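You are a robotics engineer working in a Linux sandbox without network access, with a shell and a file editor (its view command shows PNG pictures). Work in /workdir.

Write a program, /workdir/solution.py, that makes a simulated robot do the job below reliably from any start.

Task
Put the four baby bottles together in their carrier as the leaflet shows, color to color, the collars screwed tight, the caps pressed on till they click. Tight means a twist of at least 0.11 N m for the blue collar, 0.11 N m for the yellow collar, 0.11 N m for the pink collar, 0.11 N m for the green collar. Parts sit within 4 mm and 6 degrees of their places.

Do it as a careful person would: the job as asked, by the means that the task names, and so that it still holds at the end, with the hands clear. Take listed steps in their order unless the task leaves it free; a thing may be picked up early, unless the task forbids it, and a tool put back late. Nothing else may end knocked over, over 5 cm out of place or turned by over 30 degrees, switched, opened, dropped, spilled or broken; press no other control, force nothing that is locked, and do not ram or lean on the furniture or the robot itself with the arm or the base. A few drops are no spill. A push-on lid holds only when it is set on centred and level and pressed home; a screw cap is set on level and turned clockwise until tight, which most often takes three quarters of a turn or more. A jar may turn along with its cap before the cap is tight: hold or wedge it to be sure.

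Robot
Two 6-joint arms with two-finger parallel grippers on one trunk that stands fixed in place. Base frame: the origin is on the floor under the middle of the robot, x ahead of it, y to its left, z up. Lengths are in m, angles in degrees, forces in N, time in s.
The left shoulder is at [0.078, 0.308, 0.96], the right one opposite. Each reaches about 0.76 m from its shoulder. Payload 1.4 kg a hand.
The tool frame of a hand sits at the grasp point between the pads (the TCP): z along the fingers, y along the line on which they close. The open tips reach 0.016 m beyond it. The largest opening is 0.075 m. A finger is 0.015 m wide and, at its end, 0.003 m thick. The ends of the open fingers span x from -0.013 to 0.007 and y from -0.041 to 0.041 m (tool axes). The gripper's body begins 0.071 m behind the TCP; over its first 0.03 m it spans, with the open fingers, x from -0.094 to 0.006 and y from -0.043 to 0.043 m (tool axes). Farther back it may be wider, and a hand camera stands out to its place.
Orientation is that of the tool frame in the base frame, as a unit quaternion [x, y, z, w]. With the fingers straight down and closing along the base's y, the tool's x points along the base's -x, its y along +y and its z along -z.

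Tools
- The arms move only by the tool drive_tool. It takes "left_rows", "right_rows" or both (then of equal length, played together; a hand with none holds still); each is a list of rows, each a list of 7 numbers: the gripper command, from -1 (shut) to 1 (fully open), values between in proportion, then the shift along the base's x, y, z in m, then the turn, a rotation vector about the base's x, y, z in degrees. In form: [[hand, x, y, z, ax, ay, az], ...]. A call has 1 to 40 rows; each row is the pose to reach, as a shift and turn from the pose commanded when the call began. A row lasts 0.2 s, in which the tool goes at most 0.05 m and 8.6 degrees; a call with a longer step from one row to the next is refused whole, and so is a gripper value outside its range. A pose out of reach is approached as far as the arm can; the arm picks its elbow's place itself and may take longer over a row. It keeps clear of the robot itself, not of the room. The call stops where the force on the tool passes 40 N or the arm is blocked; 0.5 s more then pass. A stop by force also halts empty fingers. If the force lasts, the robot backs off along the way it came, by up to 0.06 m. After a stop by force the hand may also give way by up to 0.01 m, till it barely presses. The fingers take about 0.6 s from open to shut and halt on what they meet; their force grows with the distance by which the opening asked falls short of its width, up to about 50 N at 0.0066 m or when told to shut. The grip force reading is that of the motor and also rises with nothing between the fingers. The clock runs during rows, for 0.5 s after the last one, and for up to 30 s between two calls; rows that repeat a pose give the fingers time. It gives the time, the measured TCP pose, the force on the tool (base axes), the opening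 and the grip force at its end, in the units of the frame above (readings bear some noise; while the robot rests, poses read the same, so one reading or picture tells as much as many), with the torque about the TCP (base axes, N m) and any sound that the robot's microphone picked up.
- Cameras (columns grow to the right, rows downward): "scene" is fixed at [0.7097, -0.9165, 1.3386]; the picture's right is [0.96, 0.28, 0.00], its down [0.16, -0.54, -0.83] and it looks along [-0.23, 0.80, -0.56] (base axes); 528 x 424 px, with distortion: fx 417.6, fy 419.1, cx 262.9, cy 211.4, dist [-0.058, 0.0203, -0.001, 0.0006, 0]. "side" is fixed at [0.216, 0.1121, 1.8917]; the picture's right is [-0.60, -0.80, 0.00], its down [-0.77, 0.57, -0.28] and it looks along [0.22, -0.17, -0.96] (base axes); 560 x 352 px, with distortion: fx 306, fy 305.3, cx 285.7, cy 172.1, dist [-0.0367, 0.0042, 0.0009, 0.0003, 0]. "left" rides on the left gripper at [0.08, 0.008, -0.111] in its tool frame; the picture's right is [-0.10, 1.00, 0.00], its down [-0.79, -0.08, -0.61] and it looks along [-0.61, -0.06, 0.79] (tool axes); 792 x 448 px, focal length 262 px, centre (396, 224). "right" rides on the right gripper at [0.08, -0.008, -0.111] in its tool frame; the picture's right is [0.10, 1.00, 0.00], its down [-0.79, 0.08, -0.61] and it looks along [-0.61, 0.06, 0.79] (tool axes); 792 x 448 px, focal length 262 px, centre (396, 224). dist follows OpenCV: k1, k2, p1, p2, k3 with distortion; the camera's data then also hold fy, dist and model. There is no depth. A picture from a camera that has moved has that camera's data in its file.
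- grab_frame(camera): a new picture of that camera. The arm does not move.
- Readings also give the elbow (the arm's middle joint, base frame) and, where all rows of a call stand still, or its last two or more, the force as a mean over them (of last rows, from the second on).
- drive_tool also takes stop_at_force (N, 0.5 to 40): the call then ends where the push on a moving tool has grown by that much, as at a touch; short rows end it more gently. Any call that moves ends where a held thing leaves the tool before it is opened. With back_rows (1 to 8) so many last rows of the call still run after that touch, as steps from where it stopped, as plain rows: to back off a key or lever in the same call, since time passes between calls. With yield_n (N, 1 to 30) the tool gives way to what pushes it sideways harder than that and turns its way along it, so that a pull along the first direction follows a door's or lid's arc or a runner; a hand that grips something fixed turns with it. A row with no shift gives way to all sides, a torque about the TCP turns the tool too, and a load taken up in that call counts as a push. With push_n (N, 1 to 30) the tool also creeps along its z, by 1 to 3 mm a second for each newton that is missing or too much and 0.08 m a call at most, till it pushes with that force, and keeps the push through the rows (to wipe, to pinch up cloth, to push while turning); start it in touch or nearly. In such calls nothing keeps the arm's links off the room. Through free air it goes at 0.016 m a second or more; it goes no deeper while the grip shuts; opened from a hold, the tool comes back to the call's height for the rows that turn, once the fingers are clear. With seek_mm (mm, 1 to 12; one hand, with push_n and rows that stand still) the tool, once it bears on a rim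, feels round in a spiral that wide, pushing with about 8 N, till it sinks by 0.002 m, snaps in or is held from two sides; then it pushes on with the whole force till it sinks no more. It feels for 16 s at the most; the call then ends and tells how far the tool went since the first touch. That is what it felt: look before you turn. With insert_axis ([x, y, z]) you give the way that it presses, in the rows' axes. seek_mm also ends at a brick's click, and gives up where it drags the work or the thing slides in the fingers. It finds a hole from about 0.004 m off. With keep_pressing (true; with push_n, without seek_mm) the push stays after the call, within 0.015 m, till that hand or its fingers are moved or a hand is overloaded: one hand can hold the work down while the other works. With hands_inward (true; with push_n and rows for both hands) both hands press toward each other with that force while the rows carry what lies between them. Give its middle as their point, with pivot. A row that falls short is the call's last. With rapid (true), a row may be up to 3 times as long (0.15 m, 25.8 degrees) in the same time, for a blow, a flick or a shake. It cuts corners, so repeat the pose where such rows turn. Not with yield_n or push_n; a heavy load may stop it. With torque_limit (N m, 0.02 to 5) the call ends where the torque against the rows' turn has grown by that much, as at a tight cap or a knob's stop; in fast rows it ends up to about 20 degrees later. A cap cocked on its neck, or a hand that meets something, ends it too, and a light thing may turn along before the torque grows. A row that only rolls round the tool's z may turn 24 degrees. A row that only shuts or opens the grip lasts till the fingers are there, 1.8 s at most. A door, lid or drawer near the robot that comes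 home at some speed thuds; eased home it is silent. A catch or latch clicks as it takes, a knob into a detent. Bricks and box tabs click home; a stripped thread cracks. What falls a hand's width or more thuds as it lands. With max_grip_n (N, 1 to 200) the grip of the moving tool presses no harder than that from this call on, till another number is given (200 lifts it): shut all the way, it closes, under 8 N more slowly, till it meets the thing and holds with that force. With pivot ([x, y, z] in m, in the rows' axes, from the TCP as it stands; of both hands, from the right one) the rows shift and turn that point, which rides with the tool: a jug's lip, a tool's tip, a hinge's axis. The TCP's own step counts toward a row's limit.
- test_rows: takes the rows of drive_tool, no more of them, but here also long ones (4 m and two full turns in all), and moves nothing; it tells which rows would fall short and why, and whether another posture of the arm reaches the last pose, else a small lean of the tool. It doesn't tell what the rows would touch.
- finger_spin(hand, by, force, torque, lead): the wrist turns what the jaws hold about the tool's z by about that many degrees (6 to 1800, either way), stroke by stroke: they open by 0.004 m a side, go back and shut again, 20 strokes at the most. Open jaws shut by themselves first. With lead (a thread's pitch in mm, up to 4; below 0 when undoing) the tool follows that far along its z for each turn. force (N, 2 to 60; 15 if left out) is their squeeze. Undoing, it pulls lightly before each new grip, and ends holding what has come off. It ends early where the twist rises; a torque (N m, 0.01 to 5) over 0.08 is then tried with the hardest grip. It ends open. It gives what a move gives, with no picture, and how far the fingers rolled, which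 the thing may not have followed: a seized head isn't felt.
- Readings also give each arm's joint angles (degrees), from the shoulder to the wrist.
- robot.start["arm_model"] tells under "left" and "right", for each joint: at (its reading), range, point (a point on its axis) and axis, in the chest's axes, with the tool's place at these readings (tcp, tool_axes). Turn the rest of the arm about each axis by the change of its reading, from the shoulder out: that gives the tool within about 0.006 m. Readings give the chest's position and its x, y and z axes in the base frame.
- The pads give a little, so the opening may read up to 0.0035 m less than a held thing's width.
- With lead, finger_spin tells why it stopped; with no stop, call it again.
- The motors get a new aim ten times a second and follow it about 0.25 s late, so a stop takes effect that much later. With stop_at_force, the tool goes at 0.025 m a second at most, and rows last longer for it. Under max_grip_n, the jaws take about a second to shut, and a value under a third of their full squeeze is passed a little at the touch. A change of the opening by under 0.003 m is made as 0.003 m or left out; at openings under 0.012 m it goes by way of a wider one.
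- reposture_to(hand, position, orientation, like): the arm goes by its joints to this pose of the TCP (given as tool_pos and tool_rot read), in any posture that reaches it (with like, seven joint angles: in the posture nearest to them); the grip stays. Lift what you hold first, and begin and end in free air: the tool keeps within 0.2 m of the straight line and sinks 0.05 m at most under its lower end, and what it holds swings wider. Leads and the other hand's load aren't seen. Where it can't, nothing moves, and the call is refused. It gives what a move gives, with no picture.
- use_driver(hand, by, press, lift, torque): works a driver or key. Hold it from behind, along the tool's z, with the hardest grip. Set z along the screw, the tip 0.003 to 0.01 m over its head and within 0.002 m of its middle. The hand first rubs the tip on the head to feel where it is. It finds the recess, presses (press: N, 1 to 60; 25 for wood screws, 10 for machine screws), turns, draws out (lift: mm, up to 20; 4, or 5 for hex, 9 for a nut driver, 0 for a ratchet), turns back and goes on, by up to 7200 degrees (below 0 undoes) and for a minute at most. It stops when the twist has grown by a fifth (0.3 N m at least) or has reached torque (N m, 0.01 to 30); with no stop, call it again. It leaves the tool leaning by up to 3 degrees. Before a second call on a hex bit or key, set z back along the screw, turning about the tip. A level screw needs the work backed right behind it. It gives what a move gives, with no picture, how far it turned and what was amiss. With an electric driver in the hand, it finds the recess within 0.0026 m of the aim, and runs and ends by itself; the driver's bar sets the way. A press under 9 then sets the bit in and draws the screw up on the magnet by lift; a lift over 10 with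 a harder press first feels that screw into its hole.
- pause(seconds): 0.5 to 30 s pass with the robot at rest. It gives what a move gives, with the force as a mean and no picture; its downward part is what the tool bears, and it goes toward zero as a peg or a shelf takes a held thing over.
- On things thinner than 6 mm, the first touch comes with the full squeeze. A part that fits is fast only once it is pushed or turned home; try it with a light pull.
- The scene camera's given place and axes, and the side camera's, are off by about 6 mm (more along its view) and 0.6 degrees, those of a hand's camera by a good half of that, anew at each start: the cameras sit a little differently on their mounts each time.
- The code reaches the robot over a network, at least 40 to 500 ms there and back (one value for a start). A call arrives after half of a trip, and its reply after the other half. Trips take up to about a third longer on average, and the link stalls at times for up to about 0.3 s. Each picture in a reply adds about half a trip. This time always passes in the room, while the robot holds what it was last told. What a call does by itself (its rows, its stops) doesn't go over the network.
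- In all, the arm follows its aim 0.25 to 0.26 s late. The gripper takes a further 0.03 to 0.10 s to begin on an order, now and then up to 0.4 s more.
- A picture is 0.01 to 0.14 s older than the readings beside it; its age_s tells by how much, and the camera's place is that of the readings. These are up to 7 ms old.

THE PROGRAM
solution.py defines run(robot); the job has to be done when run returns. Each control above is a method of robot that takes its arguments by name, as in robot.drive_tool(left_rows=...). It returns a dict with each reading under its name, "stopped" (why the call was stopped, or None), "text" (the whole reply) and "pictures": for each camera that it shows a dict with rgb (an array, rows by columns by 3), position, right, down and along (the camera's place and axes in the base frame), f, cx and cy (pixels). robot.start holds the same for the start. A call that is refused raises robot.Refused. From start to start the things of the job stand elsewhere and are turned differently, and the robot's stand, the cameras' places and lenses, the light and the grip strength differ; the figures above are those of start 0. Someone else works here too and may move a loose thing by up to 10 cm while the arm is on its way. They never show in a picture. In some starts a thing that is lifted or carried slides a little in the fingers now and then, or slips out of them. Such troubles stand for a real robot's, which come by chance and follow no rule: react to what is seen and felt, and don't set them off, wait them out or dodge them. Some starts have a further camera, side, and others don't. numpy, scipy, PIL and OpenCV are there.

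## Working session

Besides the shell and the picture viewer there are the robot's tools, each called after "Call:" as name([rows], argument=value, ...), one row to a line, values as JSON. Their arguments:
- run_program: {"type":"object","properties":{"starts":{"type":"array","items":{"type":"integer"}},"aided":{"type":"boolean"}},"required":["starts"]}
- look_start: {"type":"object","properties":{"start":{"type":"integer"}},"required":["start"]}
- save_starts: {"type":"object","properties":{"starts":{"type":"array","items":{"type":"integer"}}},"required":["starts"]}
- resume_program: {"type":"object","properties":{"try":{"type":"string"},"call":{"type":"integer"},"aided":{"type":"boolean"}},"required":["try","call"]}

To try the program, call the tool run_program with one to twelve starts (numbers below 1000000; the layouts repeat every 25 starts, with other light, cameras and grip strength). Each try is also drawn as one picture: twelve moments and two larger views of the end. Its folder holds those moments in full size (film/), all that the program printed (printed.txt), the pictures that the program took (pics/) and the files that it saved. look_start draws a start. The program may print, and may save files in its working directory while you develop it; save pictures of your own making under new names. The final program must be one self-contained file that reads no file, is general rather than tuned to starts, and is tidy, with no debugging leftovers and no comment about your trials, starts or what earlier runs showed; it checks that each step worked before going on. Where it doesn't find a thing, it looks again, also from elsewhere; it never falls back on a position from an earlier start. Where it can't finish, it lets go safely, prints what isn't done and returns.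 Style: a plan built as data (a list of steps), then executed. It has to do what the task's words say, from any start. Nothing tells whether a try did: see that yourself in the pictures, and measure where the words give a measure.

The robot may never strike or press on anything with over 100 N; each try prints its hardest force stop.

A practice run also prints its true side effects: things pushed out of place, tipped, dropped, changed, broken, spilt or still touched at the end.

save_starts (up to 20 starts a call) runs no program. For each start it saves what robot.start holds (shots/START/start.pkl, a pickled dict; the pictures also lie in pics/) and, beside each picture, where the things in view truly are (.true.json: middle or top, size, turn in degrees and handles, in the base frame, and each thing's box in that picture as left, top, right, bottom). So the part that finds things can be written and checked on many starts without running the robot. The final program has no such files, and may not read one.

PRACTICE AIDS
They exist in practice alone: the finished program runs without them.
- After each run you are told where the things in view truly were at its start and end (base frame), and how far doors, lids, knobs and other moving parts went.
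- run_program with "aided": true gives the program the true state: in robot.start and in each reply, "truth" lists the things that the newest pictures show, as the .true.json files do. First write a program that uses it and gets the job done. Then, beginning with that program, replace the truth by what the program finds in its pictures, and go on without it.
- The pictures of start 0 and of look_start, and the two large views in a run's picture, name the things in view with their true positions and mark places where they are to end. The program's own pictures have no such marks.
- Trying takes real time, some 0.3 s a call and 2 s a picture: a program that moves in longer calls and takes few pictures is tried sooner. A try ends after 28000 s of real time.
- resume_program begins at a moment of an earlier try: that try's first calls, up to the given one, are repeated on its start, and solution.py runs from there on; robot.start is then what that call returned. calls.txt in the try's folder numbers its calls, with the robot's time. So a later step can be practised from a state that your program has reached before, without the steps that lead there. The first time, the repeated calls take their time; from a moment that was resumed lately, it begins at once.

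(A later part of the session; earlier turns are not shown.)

```bash
cd /workdir; cat src/j_skills.py
```

```text
# ---------------------------------------------------------------- skills

# For the left arm (the right one mirrors them): the tool's position, heading, lean and roll.
SURVEY = (((0.30, 0.47, 0.95), 25, 0, 25), ((0.28, 0.51, 0.96), -25, 0, -35), ((0.42, 0.51, 1.06), 65, 25, 80),
          ((0.24, 0.30, 1.00), -20, 30, 95), ((0.34, 0.08, 0.97), -40, 40, 65), ((0.37, 0.21, 0.97), -100, 45, -30),
          ((0.41, 0.02, 0.96), -90, 20, -10), ((0.49, 0.31, 0.96), -30, 45, -30), ((0.45, 0.02, 1.02), -10, 25, -45),
          ((0.45, 0.05, 0.96), -5, 40, -30), ((0.31, 0.14, 0.98), -15, 45, -85), ((0.44, 0.35, 0.95), 5, 0, -65),
          ((0.40, 0.56, 0.96), 25, 10, -30), ((0.44, 0.58, 0.95), 0, 35, -5))
SQUEEZE = {"carrier": 45, "bottle": 15, "tube": 12, "nipple": 6, "collar": 15, "cap": 12}
# A part that stays so far over its seat (mm) has caught on something.
CAUGHT = {"bottle": 5, "tube": 14, "nipple": 5.5, "collar": 4, "cap": 2.8}
MARGINS = np.array([4, 2, 0.5, -1.5, -3]) * MM
STIR = np.linspace(0, 2 * np.pi, 9)
NOTCH = 6 * DEG
THREAD = 720 * DEG
TIGHT = 0.135
MOST_IDLE = 0.09
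HARDEST = 60
SLIP = 12 * MM
PRESSES = (22, 31)


class Hands:
    """What the arms can do with the things. Only one arm at a time is away from its parking place."""

    def __init__(self, robot):
        self.arms = [Arm(robot, name) for name in ("left", "right")]
        self.world = Workplace(self.arms)
        self.out, self.goal, self.margin, self.surveys = None, None, MARGINS[0], 0

    # ------------------------------------------------------------ getting about and looking

    def park(self):
        if self.out:
            self.out.follow(self.world.route(self.out, self.out.parked, self.out.opening))
            self.out = None

    def travel(self, arm, pose, opening=None):
        if self.out is not arm:
            self.park()
        q, room = arm.solve(pose)
        if room < -1 * DEG:
            raise Hindered(f"a pose is out of the {arm.name} arm's reach")
        self.out, self.goal = arm, pose
        arm.follow(self.world.route(arm, q, max(arm.opening, opening or 0)), opening=opening)

    def survey(self):
        """Pictures of the whole table from both hands, each time from somewhat other places."""
        views, random = [], np.random.default_rng(self.surveys)
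        for arm in sorted(self.arms, key=lambda arm: arm is not self.out):
            for (x, y, z), yaw, pitch, roll in SURVEY:
                pose = tool_pose((x, y * arm.side, z), yaw * arm.side, pitch, roll * arm.side)
                aside = random.uniform([-0.03, -0.04, 0], [0.02, 0.04, 0.02])
                other = nudged(pose, aside, random.normal(0, 8 * DEG) * UP)
                with suppress(Hindered):
                    self.travel(arm, other if self.surveys and arm.solve(other)[1] > 3 * DEG else pose, FULL_OPEN)
                    views.append(arm.look())
        self.park()
        self.surveys += 1
        return views

    def looks(self, thing):
        """Pictures of a thing, each from a new side."""
        for arm in sorted(self.arms, key=lambda arm: arm is not self.out):
            for pose in islice(self.world.viewpoints(arm, thing), 3):
                with suppress(Hindered):
                    self.travel(arm, pose, FULL_OPEN)
                    yield arm.look()

    def look_round(self, thing):
        """Find out from several sides just how a thing lies."""
        if not self.world.refit(thing, list(islice(self.looks(thing), 3))):
            raise Failed(f"the {thing} is not where it was")

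    def check_seat(self, part, colour, views, leniency=1.0):
        """See that a part sits on its seat; while the views leave a doubt, look from other sides."""
        more = islice(self.looks(part), 3)
        while not self.world.sits(part, colour, views, leniency):
            if not (view := next(more, None)):
                raise Failed(f"the {part} does not sit right")
            views = views + [view]

    # ------------------------------------------------------------ mishaps

    def get_clear(self):
        """Draw back from whatever went wrong, and put down what is still held."""
        arm = self.out
        if arm and arm.load:
            arm.shut(SQUEEZE[arm.load.kind])
            if arm.opening < 3 * MM:
                arm.load.pose, arm.load = None, None
        if arm:
            self.back_off(arm)
        if arm and arm.astray:
            arm.resync()
        if arm and arm.load:
            self.set_aside(arm)

    def back_off(self, arm):
        """Raise the hand till it has room; empty fingers open first."""
        if not arm.load and arm.grip == -1:
            arm.open_to(min(arm.opening + 0.012, FULL_OPEN))
        q, room = arm.solve(shift(z=np.arange(0, 0.15, 0.01)) @ arm.pose)
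        reached = np.logical_and.accumulate(np.r_[True, room[1:] > -0.5 * DEG])
        top = np.minimum(self.world.travel_room(arm, q[reached], arm.opening), 0.015).argmax()
        if top:
            arm.follow(q[1:top + 1], 0.4)

    def set_aside(self, arm):
        """Put the load down wherever there is room, even if it cannot be seen well; failing that, straight below."""
        grasp = present_grasp(arm)
        for leaning_too, margin in product((False, True), MARGINS[::2]):
            for _, spot in resting_spots(self.world, arm.load, leaning_too):
                if stop := stop_at(self.world, arm, arm.load, spot, grasp, margin):
                    with suppress(Hindered):
                        self.travel(arm, stop.hover)
                        arm.slide(nudged(stop.pose, 0.01 * unit(stop.lane)), 0.3)
                        arm.slide(stop.pose, 0.12, learn=False)
                        return self.release(arm, stop, stop.pose @ arm.hold)
        q, room = arm.solve(shift(z=-np.arange(0, 0.4, 0.004)) @ arm.pose)
        free = np.logical_and.accumulate((room > 0) & (self.world.travel_room(arm, q, arm.opening) > 0))
        arm.follow(q[:max(free.sum(), 1)], 0.3)
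        self.release(arm, Stop(arm.pose, min(arm.width + 0.016, FULL_OPEN), 0, 0.03 * UP), arm.pose @ arm.hold)

    # ------------------------------------------------------------ picking and placing

    def ends(self, thing, spot):
        return End(self.world, thing, spot, self.margin)

    def take(self, move):
        """Look at a thing from close by, grip it and lift it."""
        arm, thing, stop, world = move.arm, move.thing, move.stop, self.world
        self.travel(arm, stop.hover, stop.opening)
        hold, axis = invert(stop.pose) @ thing.pose, thing.pose[:3, 2].copy()
        clear = world.sight(thing, [arm.look()]) > (0.47 if thing.kind in PARTS else SEEN)
        pose = thing.pose @ invert(hold)
        moved, turned = np.linalg.norm((pose - stop.pose)[:3, 3]), angle_between(thing.pose[:3, 2], axis)
        if moved > (6 if clear else 3.5) * MM or turned > 6 * DEG:
            self.look_round(thing)
            raise Hindered(f"the {thing} lies a little differently")
        hover, near = nudged(pose, stop.lane), nudged(pose, 0.018 * unit(stop.lane))
        arm.follow(arm.line(hover) + arm.line(near, hover), 0.45)
        arm.settle(near, 1.5 * MM, tries=1, onward=pose)
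        arm.slide(pose, 0.15)
        arm.settle(pose, 2.2 * MM, tries=1)
        arm.shut(SQUEEZE[thing.kind])
        least = max(move.grasp.width - 7.5 * MM, 2.5 * MM)
        if not least * (0.5 if thing.kind == "nipple" else 1) < arm.opening < move.grasp.width + 5 * MM:
            arm.open_to(stop.opening)
            arm.slide(hover, 0.4)
            self.look_round(thing)
            raise Hindered(f"the fingers did not get hold of the {thing}")
        arm.load, arm.width = thing, move.grasp.width
        arm.hold = arm.first_hold = shift(*(invert(arm.pose) @ pose)[:3, 3] * [1, 0, 1]) @ hold
        world.fast.discard(thing)
        arm.slide(hover, 0.4)
        if thing.kind == "nipple" and 3 * MM < arm.opening < 0.82 * arm.width:
            raise Failed(f"the {thing} is squashed in the fingers")
        world.sight_load(arm, arm.look())

    def aim(self, arm, spot):
        """Look at the load and at what it goes onto, or at the carrier if that is hidden."""
        view = arm.look()
        self.world.sight_load(arm, view)
        if spot.base and self.world.sight(spot.base[0], [view], gone=0.2) < SEEN:
            self.world.sight(spot.base[-1], [view])

    def line_up(self, arm, spot):
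        """Bring the load over a spot; returns the stop there and the load's turn about its axis."""
        for _ in range(3):
            stop = next(filter(None, (stop_at(self.world, arm, arm.load, spot, present_grasp(arm), margin)
                                      for margin in self.margin - np.array([0, 2, 4.5]) * MM)), None)
            if stop is None:
                raise Hindered(f"the {arm.load} cannot be set down as it is held")
            spin = invert(spot.pose) @ stop.pose @ arm.hold
            self.travel(arm, stop.hover)
            self.aim(arm, spot)
            change = invert(stop.pose) @ spot.pose @ spin @ invert(arm.hold)
            if np.linalg.norm(change[:3, 3]) < 5 * MM and np.linalg.norm(rotvec_of(change)) < 4 * DEG:
                break
        return stop, spin

    def lay(self, arm, spot):
        """Set the load down at a spot and let go.

        On a seat it is aimed a little short, since the tool skids outward where the load catches.
        The camera is least sure of depth, so new tries vary that."""
        def tool(height):
            return nudged(spot.pose @ spin @ invert(arm.hold), unit(stop.lane) * height + beside)

        short = 2.2 * MM if spot.base and arm.load.kind != "bottle" else 0.0
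        for attempt, farther in enumerate(np.array([0, -1.8, 1.8, -3.6]) * MM):
            stop, spin = self.line_up(arm, spot)
            skid, depthwise = arm.skid(stop.pose), unit(np.cross(stop.pose[:3, 1], UP))
            beside = farther * depthwise * np.copysign(1, depthwise @ skid) - short * skid
            top = np.linalg.norm(stop.lane)
            entry = min(top, DEPTHS[arm.load.kind][1] * MM) if spot.base else 0.012
            arm.follow(arm.line(tool(top)) + arm.line(tool(entry), tool(top)), 0.35)
            if not spot.base:
                arm.settle(tool(entry), 1.5 * MM, tries=1, onward=tool(0))
                arm.slide(tool(-2 * MM), 0.12, learn=False)
            if not spot.base or self.insert(arm, spot, tool, entry, attempt):
                return self.release(arm, stop, spot.pose @ spin)
            arm.slide(nudged(arm.pose, stop.lane), 0.3, learn=False)
            self.aim(arm, spot)
        raise Failed(f"the {arm.load} does not go onto its seat")

    def insert(self, arm, spot, tool, entry, attempt):
        """Lower the load onto its seat, stirring it a little where it catches; returns whether it got there."""
        def miss():
            pose = invert(spot.pose) @ arm.pose @ arm.hold
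            return pose[2, 3] / MM, np.hypot(*pose[:2, 3]) / MM, angle_between(pose[:3, 2], UP) / DEG

        kind = arm.load.kind
        self.aim(arm, spot)
        arm.settle(tool(entry), tries=2, onward=tool(0))
        arm.slide(tool(-4 * MM), 0.12, learn=False)
        for radius in (1.5 * MM, 3 * MM):
            rise, aside, _ = miss()
            if rise > 2.2 and aside < 10:
                circle = shift(*radius * np.array([np.cos(STIR), np.sin(STIR)])) @ tool(-5 * MM)
                arm.follow(arm.solve(np.r_[circle, [tool(-5 * MM)]])[0], 0.04, learn=False)
        if miss()[0] > CAUGHT[kind]:
            return False
        if kind == "tube":
            return True
        with suppress(Failed):
            self.aim(arm, spot)
        rise, aside, tilt = miss()
        return rise < CAUGHT[kind] + 3 and aside < 5 and tilt < (4 if kind == "cap" else 8) + attempt

    def release(self, arm, stop, pose):
        """Leave the load at a pose and draw back along the lane."""
        hover = nudged(arm.pose, stop.lane)
        arm.open_to(stop.opening)
        self.world.move(arm.load, pose)
        arm.load = None
        arm.slide(hover, 0.4)

    def shunt(self, move, spot):
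        """Put a thing down somewhere else, and see how it came to rest."""
        self.take(move)
        self.lay(move.arm, spot)
        self.world.sight(move.thing, [move.arm.look()])
        self.world.set_down(move.thing)

    # ------------------------------------------------------------ working on a bottle

    def hover_over(self, arm, bottle, pose, opening):
        """Come to hover over a pose (the bottle's axes) and look at the bottle; returns the lane."""
        heights = np.arange(0.03, 0.075, 0.01)
        rooms = arm.solve(bottle.pose @ shift(z=heights) @ pose)[1]
        lane = heights[np.argmax(np.minimum(rooms, 3 * DEG) + 0.01 * heights)] * UP
        self.travel(arm, nudged(bottle.pose @ pose, lane), opening)
        self.world.sight(bottle, [arm.look()])
        return lane

    def stroke(self, stack, pushes):
        """The arm, and the tool's poses on the bottle a notch apart, for the longest clockwise turn of a collar."""
        options, count = [], round(2 * np.pi / NOTCH)
        for arm, lean in product(self.arms, (0, 7.5, 15, 22.5)):
            grip = leaning(lean, (SEATS["collar"][1] + 3.5 + 3 * np.sin(lean * DEG)) * MM)
            poses = turn(2, -np.arange(count) * NOTCH) @ grip
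            (q, room), (_, above), (sunk, _) = (arm.solve(stack[0].pose @ shift(z=z) @ poses) for z in (0, 0.03, -SLIP))
            clear = np.min(self.world.clearance(arm, q, 0.06, stack[-1], stack)
                           + self.world.clearance(arm, sunk, 0.05, stack[-1], stack)[:1], 0)
            good = (room > 3 * DEG) & (above > 0) & (clear > self.margin - 3 * MM)
            for push in pushes:
                good &= self.world.can_push(arm, stack[0].pose @ poses, 0.05, push)
            runs = [np.logical_and.accumulate(np.roll(good, -first)).sum() for first in range(count)]
            options.append((max(runs) - lean / 2, arm, np.roll(poses, -np.argmax(runs), 0)[:max(runs)]))
        _, arm, poses = max(options, key=itemgetter(0))
        if len(poses) < 7:
            raise Cramped(f"no hand has room to turn the {stack[-1]}")
        return arm, poses

    def tighten(self, arm, poses, pushes):
        """Turn a collar stroke by stroke till its twist rises; returns that twist and the notch at which it ended.

        The first push keeps the bottle from turning along on the way, the second once the thread is used up."""
        turned, idle, twists = 0.0, [], []
        while True:
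            arm.shut(HARDEST)
            if abs(arm.opening - 2 * SHAPES["collar"].radius) > 5 * MM:
                raise Failed("the fingers did not get hold of the collar")
            push, notch, twist, slipped = pushes[0], 0, 0.0, False
            arm.bear(poses[[0] * 4], np.outer([0.35, 0.7, 1, 1], push))
            while notch < len(poses) - 1 and twist < TIGHT and not slipped:
                late = turned > THREAD
                push, part = pushes[int(late)], poses[notch:notch + (7 if late or turned < THREAD / 3 else 12)]
                arm.bear(np.r_[part, part[-1:]], push)
                miss = (arm.pose - part[-1])[:3, 3]
                if np.hypot(*miss[:2]) > (15 if late else 10) * MM or abs(arm.moment[2]) > 0.5:
                    raise Failed("the hand met something as it turned")
                slipped = -miss[2] > (SLIP if late else 0.75 * SLIP)
                notch, turned = notch + len(part) - 1, turned + (len(part) - 1) * NOTCH
                (twists if late else idle).append(arm.moment[2])
                twist = np.mean(twists[-3:]) - min(np.median(idle[:8]), MOST_IDLE) if len(twists) >= 3 else 0.0
            arm.bear(poses[[notch] * 4], np.outer([0.65, 0.3, 0, 0], push))
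            arm.open_to(0.06)
            if twist >= TIGHT or turned > 2 * THREAD:
                return twist, notch
            arm.follow(arm.solve(poses[notch::-1])[0])

    # ------------------------------------------------------------ the steps of the plan

    def explore(self):
        """Calibrate the arms and find the things."""
        for arm in self.arms:
            arm.follow([arm.parked])
        views = self.survey()
        self.world.learn_room(views, calibrate(self.arms, views))

    def fetch(self):
        """Stand the carrier where both arms work on it well."""
        world = self.world
        if world.carrier.pose is None:
            raise Failed("the carrier is not to be seen")
        present = carrier_costs(world, world.carrier, world.carrier.pose[None])[0]
        start = self.ends(world.carrier, Spot(world.carrier.pose))
        for cost, spot in carrier_spots(world, world.carrier):
            if cost < present - 1.5 and (move := cheapest_move(start, self.ends(world.carrier, spot))):
                return self.shunt(move, spot)
        if present > 8:
            raise Cramped("the carrier cannot be brought within reach")

    def put(self, kind, colour):
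        """Put a part on its seat, if need be after laying it down in a handier way."""
        world, seat = self.world, self.world.seat(kind, colour)
        parts = [part for part in world.loose(kind, colour) if part.pose is not None]
        if not parts or world.carrier.pose is None:
            raise Failed(f"the {kind} or the carrier is not to be seen")
        pairs = [(self.ends(part, world.spot_of(part)), self.ends(part, seat)) for part in parts]
        move = None
        for pair in sorted(pairs, key=lambda pair: least_costs(*pair).min()):
            move = cheapest_move(*pair, move.cost if move else np.inf) or move
        if move is None or move.cost > 7:
            options = (option for pair in pairs for option in islice(shunts(world, *pair, self.margin), 8))
            first, spot, onward = min(options, key=lambda option: option[0].cost + min(option[2], 20),
                                      default=(None, None, None))
            if first and (move is None or max(first.cost, onward) < move.cost - 1.5):
                self.shunt(first, spot)
                move = cheapest_move(self.ends(first.thing, world.spot_of(first.thing)), self.ends(first.thing, seat))
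        if move is None:
            raise Cramped(f"no grasp brings the {kind} to its seat")
        self.take(move)
        move.arm.heard = ""
        self.lay(move.arm, seat)
        move.thing.clicked = move.arm.clicked
        self.check_seat(move.thing, colour, [move.arm.look()])
        world.stacks[colour].append(move.thing)

    def screw(self, kind, colour):
        """Screw a collar tight."""
        world, stack = self.world, self.world.stacks[colour]
        bottle, collar = stack[0], stack[-1]
        along = world.carrier.pose[:3, 0]
        pushes = (-20 * UP, -28 * UP + 6 * along * np.sign((world.carrier.middle - bottle.middle) @ along))
        arm, poses = self.stroke(stack, pushes)
        middle = len(poses) // 2
        lane = self.hover_over(arm, bottle, poses[middle], 0.06)
        poses = bottle.pose @ poses
        arm.slide(poses[middle], 0.3)
        arm.follow(arm.solve(poses[middle::-1])[0])
        twist, notch = self.tighten(arm, poses, pushes)
        arm.follow(arm.solve(poses[np.linspace(notch, middle, abs(notch - middle) + 1).astype(int)])[0])
        arm.slide(nudged(poses[middle], lane), 0.4)
        if twist >= TIGHT:
            world.fast.add(collar)
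        self.check_seat(collar, colour, [arm.look()])
        if twist < TIGHT:
            raise Hindered(f"the {kind} took a twist of only {twist:.2f} N m")

    def press(self, kind, colour):
        """Press on the middle of a cap with the fingertips till it clicks."""
        world, stack, options = self.world, self.world.stacks[colour], []
        bottle, cap = stack[0], stack[-1]
        for arm, lean in product(self.arms, np.arange(0, 38, 7.5)):
            poses = (shift(z=SEATS[kind][0] * MM + cap.shape.height) @ SPINS @ turn(1, np.pi - lean * DEG)
                     @ shift(-6 * MM * (lean > 0), 0, -16.5 * MM))
            costs = np.max([reach_costs(world, arm, bottle.pose @ shift(z=z) @ poses, self.margin)[1]
                            for z in (0, 0.03)], 0)
            clear = world.clearance(arm, arm.solve(bottle.pose @ poses)[0], 0.01, cap, stack)[0]
            costs += (lean / 30) ** 2 + np.where(clear > self.margin, 0, np.inf)
            costs[~world.can_push(arm, bottle.pose @ poses, 0.01, -PRESSES[-1] * UP)] = np.inf
            options.append((costs.min(), arm, poses[costs.argmin()]))
        cost, arm, pose = min(options, key=itemgetter(0))
        if np.isinf(cost):
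            raise Cramped(f"no hand has room to press the {cap}")
        lane = self.hover_over(arm, bottle, pose, 0.03)
        pose = bottle.pose @ pose
        arm.slide(nudged(pose, 8 * MM * UP), 0.35, opening=0.01)
        arm.settle(nudged(pose, 8 * MM * UP), 1.5 * MM, tries=1, onward=pose)
        arm.heard = ""
        arm.slide(pose, 0.1, learn=False)
        for force in PRESSES:
            arm.bear(np.array([pose] * 8), np.outer(np.minimum(np.linspace(0.3, 1.3, 8), 1), -force * UP))
            if arm.clicked or cap.clicked:
                world.fast.add(cap)
                break
        arm.bear(np.array([pose] * 4), np.outer([14, 7, 0, 0], -UP))
        arm.slide(nudged(pose, lane), 0.35, opening=0.06)
        if cap not in world.fast:
            self.look_round(stack.pop())
            raise Hindered(f"the {cap} did not click and has to be set on anew")
        self.check_seat(cap, colour, [arm.look()])

    def inspect(self):
        """See that the finished bottles stand in the carrier as they should."""
        views = list(islice(self.looks(self.world.carrier), 3))
        for colour, stack in self.world.stacks.items():
            for part in stack[:1] + stack[-1:]:
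                self.check_seat(part, colour, views, 1.3)
```

```bash
cd /workdir; cat src/h_moves.py src/k_run.py
```

```text
# ---------------------------------------------------------------- grasps

# Where the fingers take each kind: its width there, the lowest and the highest reach of the tips, how far they
# pass its axis when they come from the side (mm), and a cost.
ZONES = {"bottle": ((52.8, 66, 84, 8, 0), (52.8, 44, 60, 8, 0.1), (52.8, 12, 30, 8, 1.5), (37, 105, 117, 8, 0.6)),
         "tube": ((19.6, 104.3, 113, 8, 0), (36.2, 94, 106, 8, 0.8),
                  (7.6, 45, 62, 8, 2.5), (7.6, 47, 64, 4, 3.2), (7.6, 20, 36, 3, 5)),
         "nipple": ((27.8, 6.5, 17, 8, 0), (10.8, 30, 41, 8, 1.5), (10.8, 30, 41, 4, 2.2)),
         "collar": ((48.5, 2.5, 16, 8, 0),),
         "cap": ((45.5, 16, 40, 8, 0),),
         "well": ((63.4, 5, 26, 8, 0),)}
SPINS = turn(2, np.arange(0, 360, 10) * DEG)
GAPS = (0.008, 0.0045)
STEEPEST = 0.8
HAND_BALLS = np.array(BALLS[6]) * MM


@dataclass
class Grasp:
    """The tool's pose in the axes of the thing that it holds, the thing's width there, and a cost."""
    pose: np.ndarray
    width: float
    cost: float = 0.0


def leaning(lean, height, depth=8 * MM):
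    """The tool astride a round thing's axis, leaning from it (degrees), with the tips' middle at a height."""
    tips = shift(depth * np.sin(lean * DEG), 0, height) @ turn(1, np.pi - lean * DEG)
    return tips @ shift(-0.4 * MM, 0, -16.5 * MM)


@cache
def grasps_of(kind):
    """The grasps at which the hand touches a thing with its pads alone."""
    shape, grasps = SHAPES[kind], []
    if kind == "carrier":
        fingers = np.concatenate([(FINGER_POINTS + [0, FULL_OPEN / 2, 0]) * [1, side, 1] for side in (-1, 1)])
        grasps = [Grasp(shift(*place) @ spin @ grasp.pose, grasp.width, grasp.cost + 12 * abs(place[0]))
                  for place, spin, grasp in product(shape.places, SPINS, grasps_of("well")) if grasp.pose[2, 2] < -0.75]
        return [grasp for grasp in grasps if shape.distance(apply(grasp.pose, fingers)).min() > 3.5 * MM]
    for (width, low, high, depth, cost), lean in product(ZONES[kind], np.r_[-172.5:181:7.5]):
        corner = 5.9 * abs(np.sin(lean * DEG))
        pose = leaning(lean, (low + corner if abs(lean) <= 90 else high - corner) * MM, depth * MM)
        pad = np.stack(np.meshgrid(np.arange(-54, 7, 1.5), width / 2, np.arange(-38, 17, 1.5)), -1).reshape(-1, 3)
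        pad = pad[pad[:, 0] > np.interp(pad[:, 2], (-38, -12, 16.5), (-54, -30, -5.5))] * MM
        if (shape.distance(apply(pose, pad)).min() > -0.6 * MM
                and (shape.distance(apply(pose, HAND_BALLS[:, :3])) - HAND_BALLS[:, 3]).min() > 5 * MM):
            grasps.append(Grasp(pose, width * MM, cost + 0.5 * (min(abs(lean), 90) / 45) ** 2 + 0.3 * (lean < 0)))
    return grasps


def spun(kind, pose):
    """The poses that are the same to a thing: a round part may be turned about its axis."""
    if kind not in PARTS:
        return pose[None]
    return pose @ turn(2, np.arctan2(-pose[2, 1], -pose[2, 0]) * (abs(pose[2, 2]) < 0.9999)) @ SPINS


def present_grasp(arm):
    """The grasp with which an arm holds its load, spun like those of grasps_of()."""
    pose = invert(arm.hold)
    return Grasp(turn(2, np.arctan2(pose[0, 1], pose[1, 1]) * (arm.load.kind in PARTS)) @ pose, arm.width)


@dataclass
class Spot:
    """Where a thing lies or is to go: a pose on a base (or in the room), and how deep it sits there."""
    offset: np.ndarray
    base: list = ()
    depth: float = 0.03

    @property
    def pose(self):
        return self.base[0].pose @ self.offset if self.base else self.offset


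@dataclass
class Stop:
    """A pose at which the fingers shut or open, and the straight lane between it and free air."""
    pose: np.ndarray
    opening: float
    cost: float
    lane: np.ndarray = None

    @property
    def hover(self):
        return nudged(self.pose, self.lane)


@dataclass
class Move:
    """How an arm takes a thing, and what it costs to bring it to a spot."""
    arm: Arm
    thing: Thing
    grasp: Grasp
    stop: Stop
    cost: float


def joint_spare(margin):
    """The room to ask of the joints where the hand is asked to keep a margin."""
    return max(margin, 0) / MM * 0.8 * DEG


def reach_costs(scene, arm, poses, margin):
    """Joint angles for tool poses and how awkward they are; endless if out of reach or in the table."""
    q, room = arm.solve(poses)
    lowest = (poses[..., 2, :3] @ HAND_BALLS[:, :3].T - HAND_BALLS[:, 3]).min(-1) + poses[..., 2, 3]
    cost = (2 * (1 - np.minimum(room / (10 * DEG), 1)) ** 2 + 6 * poses[..., 2, 1] ** 2
            + 0.15 * (q[..., 4] ** 2 + 0.4 * q[..., 5] ** 2))
    for hover in arm.shunned:
        cost += 1.5 * ((np.abs(poses - hover)[..., :3, :3].max((-2, -1)) < 0.25)
                       & (np.linalg.norm((poses - hover)[..., :2, 3], axis=-1) < 0.025))
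    fit = (room > joint_spare(margin)) & (np.abs(poses[..., 2, 1]) < STEEPEST) & (poses[..., 2, 2] < 0.1)
    return q, np.where(fit & (lowest > scene.table), cost, np.inf)


def holding_costs(scene, arm, spot, poses, margin):
    """Like reach_costs() at a spot; on a base, the arm has to reach the top of the way in as well."""
    q, costs = reach_costs(scene, arm, poses, margin)
    if spot.base:
        room = arm.solve(shift(*spot.pose[:3, 2] * (spot.depth + 7 * MM)) @ poses)[1]
        costs += np.where(room > joint_spare(margin), 1.5 * (1 - np.minimum(room / (7 * DEG), 1)) ** 2, np.inf)
    return q, costs


def stops_at(scene, arm, thing, spot, grasp, margin):
    """The ways to hold a thing at a spot with one grasp, cheapest first; their lanes are not yet tried."""
    poses = spun(thing.kind, spot.pose) @ grasp.pose
    q, costs = holding_costs(scene, arm, spot, poses, margin)
    fit, stops = np.isfinite(costs), []
    for k, gap in enumerate(GAPS):
        if fit.any():
            opening = min(grasp.width + 2 * gap, FULL_OPEN)
            clear, ground = scene.clearance(arm, q[fit], opening, thing, spot.base)
            cost = costs[fit] + 3 * (1 - np.minimum(clear / 0.014, 1)) ** 2 + 0.6 * k
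            good = (clear > margin) & (ground > min(margin, 1.2 * MM) - 2 * MM * (arm.load is thing))
            stops += [Stop(tool, opening, value) for tool, value in zip(poses[fit][good], cost[good])]
            fit[fit] = (clear < 0.011) & (clear > margin - 4 * MM) | (ground < 1.2 * MM) & (ground > -2 * MM)
    return sorted(stops, key=attrgetter("cost"))


def with_lane(scene, arm, thing, spot, stops, margin):
    """The first of the stops with a lane that is clear for the open hand and for the thing, or None."""
    steps, pose = np.arange(0, 0.19, 0.008), spot.pose
    for stop in stops[:6]:
        inward = unit((arm.root[:3, 3] - stop.pose[:3, 3]) * [1, 1, 0])
        for way in [pose[:3, 2]] if spot.base else [UP, unit(UP + 0.35 * inward), unit(UP - stop.pose[:3, 2])]:
            moves = shift(*np.outer(way, steps))
            q, room = arm.solve(moves @ stop.pose)
            clear, ground = scene.clearance(arm, q, stop.opening, thing, spot.base)
            load, below = scene.load_clearance(thing, moves @ pose, spot.base)
            good = (room > joint_spare(margin)) & (clear > margin)
            good &= load > np.clip(load[0], -3 * MM, 3 * MM) + min(margin, 0) - 1.2 * MM
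            points, radii = arm_balls(arm.root, q, stop.opening)
            own = (thing.shape.distance(apply(invert(pose), points)) - radii).min(1)
            free = np.min([clear, ground, load, below, own], 0)
            ends = np.flatnonzero(np.logical_and.accumulate(good) & (steps >= spot.depth) & (free > 0.008))
            if len(ends):
                end = ends[np.argmax(np.minimum(free[ends], 0.02) - 0.1 * steps[ends])]
                return replace(stop, lane=way * steps[end])
    return None


def stop_at(scene, arm, thing, spot, grasp, margin):
    return with_lane(scene, arm, thing, spot, stops_at(scene, arm, thing, spot, grasp, margin), margin)


def squashes(kind, pose, grasp):
    """A nipple gives in a grip on its dome unless it stands flat on its mouth."""
    return kind == "nipple" and grasp.width > 20 * MM and pose[2, 2] < np.cos(3 * DEG)


class End:
    """The ways to hold a thing at one end of a move, by arm and grasp; each is worked out when it is asked for."""

    def __init__(self, scene, thing, spot, margin):
        self.arms, self.thing, grasps = scene.arms, thing, grasps_of(thing.kind)
        tools = spun(thing.kind, spot.pose) @ np.array([grasp.pose for grasp in grasps])[:, None]
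        self.bounds = np.array([holding_costs(scene, arm, spot, tools, margin)[1].min(1) for arm in scene.arms])
        self.fees = [grasp.cost + 4 * squashes(thing.kind, spot.pose, grasp) for grasp in grasps]
        self.stops = cache(lambda a, g: stops_at(scene, scene.arms[a], thing, spot, grasps[g], margin))
        self.stop = cache(lambda a, g: with_lane(scene, scene.arms[a], thing, spot, self.stops(a, g), margin))


def least_costs(start, goal):
    """For each arm and grasp, what a move costs at the least."""
    return start.bounds + goal.bounds + start.fees


def cheapest_move(start, goal, limit=np.inf):
    """The cheapest way to bring a thing from one end to the other with a single grasp, or None."""
    grasps, bounds = grasps_of(start.thing.kind), least_costs(start, goal)
    best, evaluated = None, 0
    for a, g in zip(*np.unravel_index(np.argsort(bounds, axis=None), bounds.shape)):
        evaluated += best is not None
        if bounds[a, g] >= limit - 0.15 or evaluated > 40:
            break
        picks, room = start.stops(a, g), limit - start.fees[g]
        places = picks and picks[0].cost + goal.bounds[a, g] < room and goal.stops(a, g)
        pick = places and picks[0].cost + places[0].cost < room and start.stop(a, g)
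        place = pick and goal.stop(a, g)
        if place and pick.cost + place.cost < room:
            limit = start.fees[g] + pick.cost + place.cost
            best = Move(start.arms[a], start.thing, grasps[g], pick, limit)
    return best


# ---------------------------------------------------------------- places to put things down

LYING = {"bottle": 90, "tube": 81.9, "nipple": 108.6, "collar": 90, "cap": 93.4}


def reaches(scene, points):
    """How far points lie from the nearer and from the farther shoulder, seen from above."""
    return np.sort([np.linalg.norm(points[..., :2] - arm.root[:2, 3], axis=-1) for arm in scene.arms], axis=0)


def resting_spots(scene, thing, leaning_too=False):
    """Spots with room around them at which a part can stand or lie, or else topple, each with a cost."""
    if thing.kind == "carrier":
        return carrier_spots(scene, thing)
    parts, edges = scene.floor_room(thing)
    near, far = reaches(scene, scene.floor)
    around = np.arange(12) * 30 * DEG
    tilts = [(LYING[thing.kind], around, thing.shape.reach, 0.5)]
    tilts += [(0, [0], thing.shape.radius, 0)] * (thing.kind != "tube")
    tilts += [(tilt, around, thing.shape.reach, cost) for tilt, cost in ((55, 5), (25, 8), (125, 8))] * leaning_too
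    spots = []
    for tilt, headings, radius, extra in tilts:
        cost = (extra + 2 * np.maximum(1 - (parts - radius) / 0.05, 0) ** 2 + 20 * (near - 0.37) ** 2
                + 15 * np.maximum(far - 0.48, 0) ** 2 + 0.5 * np.maximum(1 - (edges - radius) / 0.03, 0) ** 2)
        cost[(parts < radius + 0.01) | (edges < radius + 0.004)] = np.inf
        turns = turn(2, headings) @ turn(1, tilt * DEG) @ shift(*-thing.shape.middle)
        for _ in range(10):
            cell = np.unravel_index(cost.argmin(), cost.shape)
            if np.isfinite(cost[cell]):
                poses = shift(*scene.floor[cell]) @ turns
                spots += [(cost[cell], Spot(nudged(pose, -scene.height_of(thing, pose) * UP))) for pose in poses]
                cost[np.linalg.norm(scene.floor - scene.floor[cell], axis=2) < 0.07] = np.inf
    return sorted(spots, key=itemgetter(0))


def carrier_costs(scene, carrier, poses):
    """How awkward the work is with the carrier at these poses."""
    wells = apply(poses, carrier.shape.places)
    near, far = reaches(scene, wells)
    parts = scene.on_floor(scene.floor_room(carrier)[0], wells)
    return (600 * np.maximum(near - 0.41, 0) ** 2 + 300 * np.maximum(0.28 - near, 0) ** 2
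            + 30 * np.maximum(far - 0.48, 0) ** 2 + 1500 * np.maximum(PLATFORM[0] + 0.12 - wells[..., 0], 0) ** 2
            + np.maximum(1 - (parts - 0.045) / 0.06, 0) ** 2).sum(-1)


def carrier_spots(scene, carrier):
    """Free spots on the table for the carrier, each with a cost."""
    x, y, spin = np.meshgrid(np.arange(0.26, 0.6, 0.008), np.arange(-0.25, 0.25, 0.008), np.arange(-120, 121, 6) * DEG)
    poses = (shift(x, y, scene.table) @ turn(2, spin + np.arctan2(*carrier.pose[1::-1, 0]))).reshape(-1, 4, 4)
    costs = 0.2 * np.abs(spin).ravel() + np.linalg.norm(poses[:, :2, 3] - carrier.pose[:2, 3], axis=1)
    room = np.minimum(*scene.floor_room(carrier, boards=True))
    for point in np.r_[carrier.shape.places, carrier.shape.rim[::3]]:
        free = scene.on_floor(room, apply(poses, point[None])[:, 0]) > 0.011
        poses, costs = poses[free], costs[free]
    costs += carrier_costs(scene, carrier, poses)
    spots = []
    while len(spots) < 16 and np.isfinite(costs).any():
        best = costs.argmin()
        spots.append((costs[best], Spot(poses[best])))
        costs[np.linalg.norm(poses[:, :2, 3] - poses[best, :2, 3], axis=1)
              + 0.12 * np.linalg.norm(poses[:, :2, 0] - poses[best, :2, 0], axis=1) < 0.035] = np.inf
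    return spots


def shunts(scene, start, goal, margin):
    """Moves of a part to resting spots, with what it will then cost to reach the goal; likeliest first."""
    options = []
    for cost, spot in resting_spots(scene, start.thing):
        between = End(scene, start.thing, spot, margin)
        cost += least_costs(start, between).min() + min(least_costs(between, goal).min(), 20)
        options.append((cost, spot, between))
    for cost, spot, between in sorted(options, key=itemgetter(0))[:40]:
        if np.isfinite(cost) and (move := cheapest_move(start, between)):
            onward = cheapest_move(between, goal)
            yield move, spot, onward.cost if onward else np.inf


# ---------------------------------------------------------------- the plan

@dataclass(frozen=True)
class Step:
    """A skill of Hands and what it is used on."""
    action: str
    kind: str
    colour: str = ""

    def take(self, hands):
        getattr(hands, self.action)(*(self.kind, self.colour) if self.colour else ())

    def __str__(self):
        return " ".join(filter(None, (self.action, "the", self.colour, self.kind)))


# The leaflet's order. Within one kind of part the colours may come in any order.
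PLAN = [
    Step("explore", "workplace"),
    Step("fetch", "carrier"),
    *(Step("put", kind, colour) for kind in ("bottle", "tube", "nipple") for colour in COLOURS),
    *(Step(action, "collar", colour) for colour in COLOURS for action in ("put", "screw")),
    *(Step(action, "cap", colour) for colour in COLOURS for action in ("put", "press")),
    Step("inspect", "bottles"),
]
TRIES = 9
MISHAPS = 40


class Job:
    """Takes the steps in their order; one that fails is tried again after the others of its kind."""

    def __init__(self, robot):
        self.hands = Hands(robot)
        self.taken, self.failures, self.cramped = set(), Counter(), Counter()

    def is_done(self, step):
        """Steps on a bottle count as done only as long as their part is known to be in place."""
        if not step.colour:
            return step in self.taken
        part = self.hands.world.stacks[step.colour][PARTS.index(step.kind):][:1]
        return bool(part) and (step.action == "put" or part[0] in self.hands.world.fast)

    def next_step(self):
        due, colours = [], set()
        for step in PLAN:
            if not self.is_done(step) and step.colour not in colours:
                colours |= {step.colour} - {""}
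                if self.failures[step] < TRIES:
                    due.append(step)
                elif step.action == "explore":
                    return None
        return min((step for step in due if step.kind == due[0].kind), key=self.failures.__getitem__, default=None)

    def work(self):
        hands, tangled, unsure = self.hands, False, False
        while self.failures.total() < MISHAPS:
            step = None
            try:
                if tangled:
                    hands.get_clear()
                if unsure and PLAN[0] in self.taken:
                    hands.world.review(hands.survey())
                tangled = unsure = False
                if not (step := self.next_step()):
                    return
                hands.margin = MARGINS[min(self.cramped[step], len(MARGINS) - 1)]
                step.take(hands)
                self.taken.add(step)
            except Failed as trouble:
                print(f"Could not {step or 'recover'}: {trouble}.")
                self.failures[step] += 1
                self.cramped[step] += isinstance(trouble, Cramped)
                if hands.out and not isinstance(trouble, Cramped):
                    hands.out.shunned.append(hands.goal)
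                tangled = True
                unsure |= not isinstance(trouble, Hindered) or any(arm.load for arm in hands.arms)

    def finish(self):
        """Let go, take the hands out of the way and tell what is not done."""
        for action in (self.hands.get_clear, self.hands.park):
            with suppress(Failed):
                action()
        undone = [str(step) for step in PLAN if not self.is_done(step)]
        print("Not done: " + "; ".join(undone) + "." if undone else "All four bottles are put together.")


def run(robot):
    job = Job(robot)
    job.work()
    job.finish()
```

```bash
cd /workdir; cat src/i_world.py; cat build.py
```

```text
# ---------------------------------------------------------------- the workplace

TABLE_HEIGHT = 0.74
SEARCH_BOX = np.array([[0.12, -0.66, TABLE_HEIGHT], [0.86, 0.86, TABLE_HEIGHT + 0.136]])
SEARCH_ORDER = (("carrier", "cap"), ("board", "bottle"), ("collar", "tube"), ("nipple",))
PLAIN = {"tube": "teal", "nipple": "beige"}
# Over the bottle's foot (mm): where each part comes to rest, and where it ends once it is screwed or pressed home.
SEATS = {"bottle": (0, 0), "tube": (18.4, 18.4), "nipple": (120, 120), "collar": (113, 107), "cap": (122, 120)}
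# How far over its seat a part is clear of the others, and how far over it the last look is taken (mm).
DEPTHS = {"bottle": (34, 34), "tube": (107, 32), "nipple": (20, 19), "collar": (57, 15), "cap": (48, 12)}
WELL_FLOOR = 4 * MM
SEEN = 0.33
FEW_EDGES = 60


class Workplace(Scene):
    """Knows where the things are, and keeps that up to date from pictures."""

    def __init__(self, arms):
        super().__init__(arms, TABLE_HEIGHT)
        self.carrier, self.boards = Thing("carrier", "white"), [Thing("board", "wood"), Thing("board", "wood")]
        self.parts = [Thing(kind, PLAIN.get(kind, colour)) for kind in PARTS for colour in COLOURS]
        self.things = [self.carrier, *self.boards, *self.parts]
        self.stacks, self.fast = {colour: [] for colour in COLOURS}, set()
        self.floor = self.tabletop = self.cluttered = None

    def seat(self, kind, colour, home=False):
        """Where a part goes in the bottle of a colour."""
        below, depth = self.stacks[colour][:PARTS.index(kind)], DEPTHS[kind][0] * MM
        if kind == "bottle":
            well = self.carrier.shape.places[COLOURS.index(colour)]
            return Spot(shift(*well + WELL_FLOOR * UP), [self.carrier], depth)
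        return Spot(shift(z=SEATS[kind][home] * MM), below + [self.carrier], depth)

    def spot_of(self, thing):
        """Where a thing lies: in the open, or on one of the bottles."""
        for stack in self.stacks.values():
            if stack and thing not in stack and np.hypot(*(thing.middle - stack[0].middle)[:2]) < 0.02:
                return Spot(invert(stack[0].pose) @ thing.pose, stack + [self.carrier])
        return Spot(thing.pose)

    def loose(self, kind, colour):
        """The parts that could go into the bottle of a colour next."""
        return [part for part in self.parts if part.kind == kind and part.colour == PLAIN.get(kind, colour)
                and not any(part in stack for stack in self.stacks.values())]

    def riders(self, thing):
        if thing is self.carrier:
            return [part for stack in self.stacks.values() for part in stack]
        return next((stack[1:] for stack in self.stacks.values() if stack[:1] == [thing]), [])

    def move(self, thing, pose):
        for rider in self.riders(thing):
            rider.pose = rigid(pose @ invert(thing.pose) @ rider.pose)
        thing.pose = rigid(pose)

    def ground_under(self, points):
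        """The height of the table or a board under points."""
        ground = np.full(len(points), self.table)
        for board in self.boards:
            if board.pose is not None:
                over = (np.abs(apply(invert(board.pose), points)[:, :2]) < board.shape.half[:2]).all(1)
                ground[over] += 2 * board.shape.half[2]
        return ground

    def height_of(self, thing, pose):
        """How far a thing at a pose would float over the ground."""
        points = apply(pose, thing.shape.surface(3 * MM)[0])
        return (points[:, 2] - self.ground_under(points)).min() if thing.kind in PARTS else pose[2, 3] - self.table

    def grounded(self, thing):
        """A thing's pose, put right by how it can rest: set down if it nearly does, and straight on flat ground."""
        pose, middle = thing.pose, shift(*thing.shape.middle)
        points = apply(pose, thing.shape.surface(6 * MM)[0])
        propped = thing.kind in PARTS and (np.ptp(self.ground_under(points)) > 0
                                           or self.distances(points, self.standing(thing))[0].min() < 2 * MM)
        change = min((tilt * DEG - thing.tilt for tilt in (0, LYING.get(thing.kind, 0), 180)), key=abs)
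        if abs(change) * thing.shape.reach < (1.5 if propped else 12) * MM:
            pose = nudged(pose @ middle, rotvec=change * unit(np.cross(UP, pose[:3, 2]))) @ invert(middle)
        height = self.height_of(thing, pose)
        lowest, highest = (-2 * MM, 4 * MM) if propped else (-12 * MM, 8 * MM)
        return nudged(pose, -max(height, lowest) * UP) if -12 * MM < height < highest else pose

    def set_down(self, thing):
        self.move(thing, self.grounded(thing))

    def on_floor(self, picture, points):
        """The values of a map of the floor at points."""
        cells = np.round((points[..., :2] - self.floor[0, 0, :2]) / Votes.CELL).astype(int)
        return picture[cells[..., 1].clip(0, picture.shape[0] - 1), cells[..., 0].clip(0, picture.shape[1] - 1)]

    def floor_room(self, mover, boards=False):
        """Maps of the distance to the nearest thing, and to the nearest edge of the table or a board."""
        things, edges = np.ones_like(self.tabletop), cv2.erode(self.tabletop, np.ones((5, 5)))
        things[(np.abs(self.floor[..., :2]) < PLATFORM[:2] + 0.03).all(-1) | self.cluttered] = 0
        for thing in self.standing(mover, *self.riders(mover)):
            points = apply(thing.pose, thing.shape.surface(6 * MM)[0])
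            outline = cv2.convexHull(np.round((points - self.floor[0, 0])[:, :2] / Votes.CELL).astype(np.int32))
            if thing.kind == "board":
                cv2.drawContours(edges, [outline], 0, 0, cv2.FILLED if boards else 1)
            else:
                cv2.fillConvexPoly(things, outline, 0)
        return [cv2.distanceTransform(free, cv2.DIST_L2, 5) * Votes.CELL for free in (things, edges)]

    def learn_room(self, views, points):
        """Note the tabletop, the leaflet and whatever else stands about, from the first survey."""
        for arm in self.arms:
            arm.palette = learn_palette([view for view in views if view.arm is arm], self.table)
        votes = Votes(views, SEARCH_BOX[0], SEARCH_BOX[1] - 0.132 * UP)
        bare = cv2.morphologyEx(np.uint8(votes.share[TABLE, 0] > 55), cv2.MORPH_OPEN, np.ones((4, 4)))
        self.floor = votes.floor
        self.tabletop = cv2.fillConvexPoly(np.zeros_like(bare), cv2.convexHull(cv2.findNonZero(bare)), 1)
        self.locate(views)
        self.things = [thing for thing in self.things if thing.kind != "leaflet"]
        self.things.append(leaflet_among(points, self.table, views))
        apart, ground = self.distances(points, self.standing())
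        for arm in self.arms:
            apart = np.minimum(apart, KDTree(arm_balls(arm.root, arm.parked, FULL_OPEN)[0]).query(points)[0] - 0.06)
        points = points[(apart > 0.025) & (ground > 0.02) & (points[:, 0] > PLATFORM[0] + 0.03)]
        crowded = KDTree(points).query_ball_point(points, 0.05, return_length=True) >= 4
        self.clutter = KDTree(np.r_[points[crowded], np.zeros((1, 3))])
        self.cluttered = self.clutter.query(self.floor + 0.03 * UP, distance_upper_bound=0.04)[0] < 1

    def hints(self, thing):
        """Poses off the ground at which a part may be."""
        pegs = [peg.pose for peg in self.standing() if peg.kind == "peg" and thing.kind == "tube"]
        return pegs + [self.seat(thing.kind, colour).pose for colour, stack in self.stacks.items()
                       if PARTS[len(stack):][:1] == (thing.kind,) and self.carrier.pose is not None]

    def find(self, things, votes, effort):
        """Search for things that look alike; those that are not borne out stay lost."""
        allowed = cv2.dilate(self.tabletop, np.ones((11, 11))) > 0
        trials = [replace(thing) for thing in things]
        search(trials, votes, self.standing(*things, *self.riders(things[0])), allowed, self.hints(things[0]), effort)
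        for thing, trial in zip(things, trials):
            if trial.pose is not None and trial.worth > (SURE if thing.kind in PARTS and effort == 1 else 0.2):
                thing.pose = trial.pose if thing.pose is None else thing.pose
                self.move(thing, trial.pose)
                if thing.kind not in PARTS:
                    self.set_down(thing)

    def locate(self, views):
        """Search the views for the things whose places are not known."""
        known = self.standing()
        for effort, kinds in product((1, 3), SEARCH_ORDER):
            lost = [thing for thing in self.things if thing.pose is None and thing.kind in kinds]
            votes = Votes(views, *SEARCH_BOX, self.standing()) if lost else None
            for _, alike in groupby(lost, key=str):
                alike = list(alike)
                self.find(alike, votes, effort)
                if alike[0].kind == "board" and alike[0].pose is not None:
                    self.things = [thing for thing in self.things if thing.kind != "peg"]
                    self.things += pegs_on([b for b in self.boards if b.pose is not None], views, self.standing())
        for part in self.standing(*known):
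            if part.kind in PARTS:
                self.set_down(part)

    def refit(self, thing, views):
        """Fit a thing anew to views from several sides; returns whether they bear it out."""
        worth, pose = polished(thing, thing.pose, views, self.standing())
        found = worth > (0.3 if thing.kind in PARTS else 0.2)
        if found:
            self.move(thing, pose)
            self.set_down(thing)
        return found

    def review(self, views):
        """Check the known things against new views, and search for those that are gone."""
        if self.carrier.pose is not None and not self.refit(self.carrier, views):
            self.find([self.carrier], Votes(views, *SEARCH_BOX), 3)
        for colour, stack in self.stacks.items():
            while stack and not self.sits(stack[-1], colour, views, 1.5):
                stack.pop()
        for thing in self.standing(self.carrier, *self.riders(self.carrier)):
            if thing.kind in (*PARTS, "board") and not self.refit(thing, views):
                thing.pose = None
        self.locate(views)
        for kind, (colour, stack) in product(PARTS, self.stacks.items()):
            if len(stack) == PARTS.index(kind) and self.carrier.pose is not None:
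                seat = self.seat(kind, colour).pose
                stack += [part for part in self.loose(kind, colour) if part.pose is not None
                          and np.linalg.norm((part.pose - seat)[:3, 3]) < 0.01 and self.sits(part, colour, views)][:1]
        self.fast &= set(self.riders(self.carrier))

    def fit(self, thing, views, leeway, moves):
        """The best fit of a thing with its riders; if the first is poor, more set out from other poses."""
        others = self.standing() + [arm.load for arm in self.arms if arm.load]
        riders, middle, best, worth = self.riders(thing), shift(*thing.shape.middle), None, -np.inf
        others = [other for other in others if other is not thing and other not in riders]
        for move in [np.zeros(6), *moves]:
            motion = nudged(thing.pose @ middle, move[:3], move[3:]) @ invert(thing.pose @ middle)
            members = [replace(member, pose=motion @ member.pose) for member in [thing, *riders]]
            fit = fit_edges(members[0], views, others, leeway, 4, 9, members[1:])
            fit.support *= fit.edges / (fit.edges + 8)
            distance = np.linalg.norm(apply(fit.pose, thing.shape.middle) - thing.middle)
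            doubt = min(distance / (7 * MM), 1) / np.sqrt(fit.edges + 1)
            if fit.support - doubt > worth + 0.02:
                best, worth = fit, fit.support - doubt
            if best.support > (0.6 if thing.kind == "tube" else 0.5):
                break
        return best

    def shown(self, thing, views):
        """How many edge points of a thing and its riders the views would show."""
        others = self.standing() + [arm.load for arm in self.arms if arm.load]
        return sum(len(joint_contour(view, thing, self.riders(thing), others)[0]) for view in views)

    def sight(self, thing, views, gone=SEEN):
        """Correct a standing thing's pose from near views; returns how well they bear it out (0 if it is hidden)."""
        if self.shown(thing, views) < FEW_EDGES:
            return 0.0
        upright, middle = thing.tilt < 2.5 * DEG, shift(*thing.shape.middle)
        if upright:
            self.move(thing, nudged(thing.pose @ middle, rotvec=np.cross(thing.pose[:3, 2], UP)) @ invert(middle))
        tilt = (0.3 if upright else 2.5) * DEG
        moves = [[size * np.cos(angle), size * np.sin(angle), 0, 0, 0, 0]
                 for size in (3.5 * MM, 7 * MM) for angle in np.arange(6) * 60 * DEG + 150 * size]
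        fit = self.fit(thing, views, [2.5 * MM, 2.5 * MM, 1 * MM, tilt, tilt, 2.5 * DEG], moves)
        if fit.support < gone:
            raise Failed(f"the {thing} is not where it was")
        if fit.support >= SEEN:
            self.move(thing, fit.pose)
        return fit.support

    def sight_load(self, arm, view):
        """Correct how a hand holds its load, which may have slid or swung between the pads.

        A small change along the camera's ray is as likely the picture's error, and is taken only in part."""
        axes = np.kron(np.eye(2), view.tool[:3, :3])
        leeway = axes @ np.diag([3 * MM, 1 * MM, 3 * MM, 2 * DEG, 6 * DEG, 2 * DEG]) ** 2 @ axes.T
        arm.load.pose = view.tool @ arm.hold
        lever = apply(arm.hold, arm.load.shape.middle)
        slips = np.random.default_rng(0).normal(0, np.geomspace(0.5, 4, 90)[:, None] * [3 * MM, 3 * MM, 7 * DEG])
        moves = [axes @ np.r_[[x, 0, z] + np.cross([0, swing, 0], lever), 0, swing, 0] for x, z, swing in slips]
        fit = self.fit(arm.load, [view], leeway, moves)
        if fit.support < SEEN:
            raise Failed(f"the {arm.load} does not show in the fingers as it should")
        seen, expected = (apply(pose, arm.load.shape.middle) for pose in (fit.pose, view.tool @ arm.first_hold))
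        ray = unit(seen - view.eye)
        depth = (expected - seen) @ ray
        arm.load.pose = nudged(fit.pose, 0.6 * ray * depth / (1 + (depth / (4.5 * MM)) ** 4))
        arm.hold = invert(view.tool) @ arm.load.pose

    def sits(self, part, colour, views, leniency=1.0):
        """Whether the views show a part on its seat; if so, it is taken to be just there."""
        low, high = SEATS[part.kind][1] * MM, SEATS[part.kind][part in self.fast] * MM
        base = self.seat(part.kind, colour).base[0]
        self.sight(base, best_views(base, views, self.standing(*self.riders(base)), 4), gone=0)
        seat, others = self.seat(part.kind, colour, True).pose, self.standing(part)
        trials = [replace(part, pose=seat @ shift(z=rise)) for rise in np.arange(0, high - low + MM, 3 * MM)]
        views = best_views(trials[0], views, others, 6)
        fit = max((fit_edges(trial, views, others, [2 * MM] * 3 + [3 * DEG] * 3, 3, 9) for trial in trials),
                  key=attrgetter("support"))
        miss = apply(invert(seat) @ fit.pose, part.shape.middle) - part.shape.middle
        rise = np.clip(miss[2], 0, high - low)
        play = np.array([4.5, 4.5, 3] if part.kind == "bottle" else [3, 3, 3]) * MM
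        error = max(*np.abs(miss - rise * UP) / play, angle_between(fit.pose[:3, 2], seat[:3, 2]) / (5 * DEG))
        if fit.edges < FEW_EDGES or fit.support * leniency < SEEN or error > leniency:
            return False
        part.pose = seat @ shift(*miss[:2] * (part.kind == "bottle"), rise)
        return True

    def viewpoints(self, arm, thing):
        """Poses from which a hand's camera sees a thing well, the handiest first, each from a new side."""
        heading = np.arctan2(*(thing.middle - arm.root[:3, 3])[1::-1]) / DEG
        poses = np.array([tool_pose((0, 0, 0), heading + swing, lean, roll)
                          for swing, lean, roll in product((0, -40, 40), (10, 30, 50), (0, -50, 50))])
        cameras = poses @ arm.mount
        rays = cameras[:, :3, :3] @ unit([0, -0.35, 1])
        poses[:, :3, 3] = thing.middle - (0.22 + thing.shape.reach) * rays - cameras[:, :3, 3]
        q, costs = reach_costs(self, arm, poses, 4 * MM)
        costs += np.where(self.travel_room(arm, q, FULL_OPEN) > 0.015, np.abs(rays[:, 2] + 0.7), np.inf)
        points = apply(thing.pose, thing.shape.surface(thing.shape.reach / 2)[0])
        for k in np.flatnonzero(np.isfinite(costs)):
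            eye = (poses[k] @ arm.mount)[:3, 3]
            costs[k] += 4 * sum(blocked(other, eye, points, 0).mean() for other in self.standing(thing)
                                if other.kind in PARTS and other not in self.riders(thing))
        while np.isfinite(costs).any():
            yield poses[costs.argmin()]
            costs[rays @ rays[costs.argmin()] > np.cos(25 * DEG)] = np.inf
"""build.py final | dev[:EXPFILE] [RUN CALL] [NAME=VALUE...]"""
import sys,base64,pickle,os
MODS=[m[:-3] for m in sorted(os.listdir('src')) if m[1]=='_' and m.endswith('.py')]
if __name__=='__main__':
    s=''.join(open(f'src/{m}.py').read() for m in MODS)
    args=[a for a in sys.argv[1:] if '=' not in a]
    if args[0]!='final':
        s+=open('harness.py').read()
        if len(args)>1:
            C=pickle.load(open(f'runs/{args[1]}/ckpt.pkl','rb')); n=int(args[2])
            s+='\nRESUME=(%d,base64.b64decode(%r))\n'%(n,base64.b64encode(C[n]))
        else: s+='\nRESUME=None\n'
        s+=open('devrun.py').read()
        if ':' in args[0]: s+=open(args[0].split(':')[1]+'.py').read()
        s+=''.join(a+'\n' for a in sys.argv[1:] if '=' in a)
    open('solution.py','w').write(s)
```

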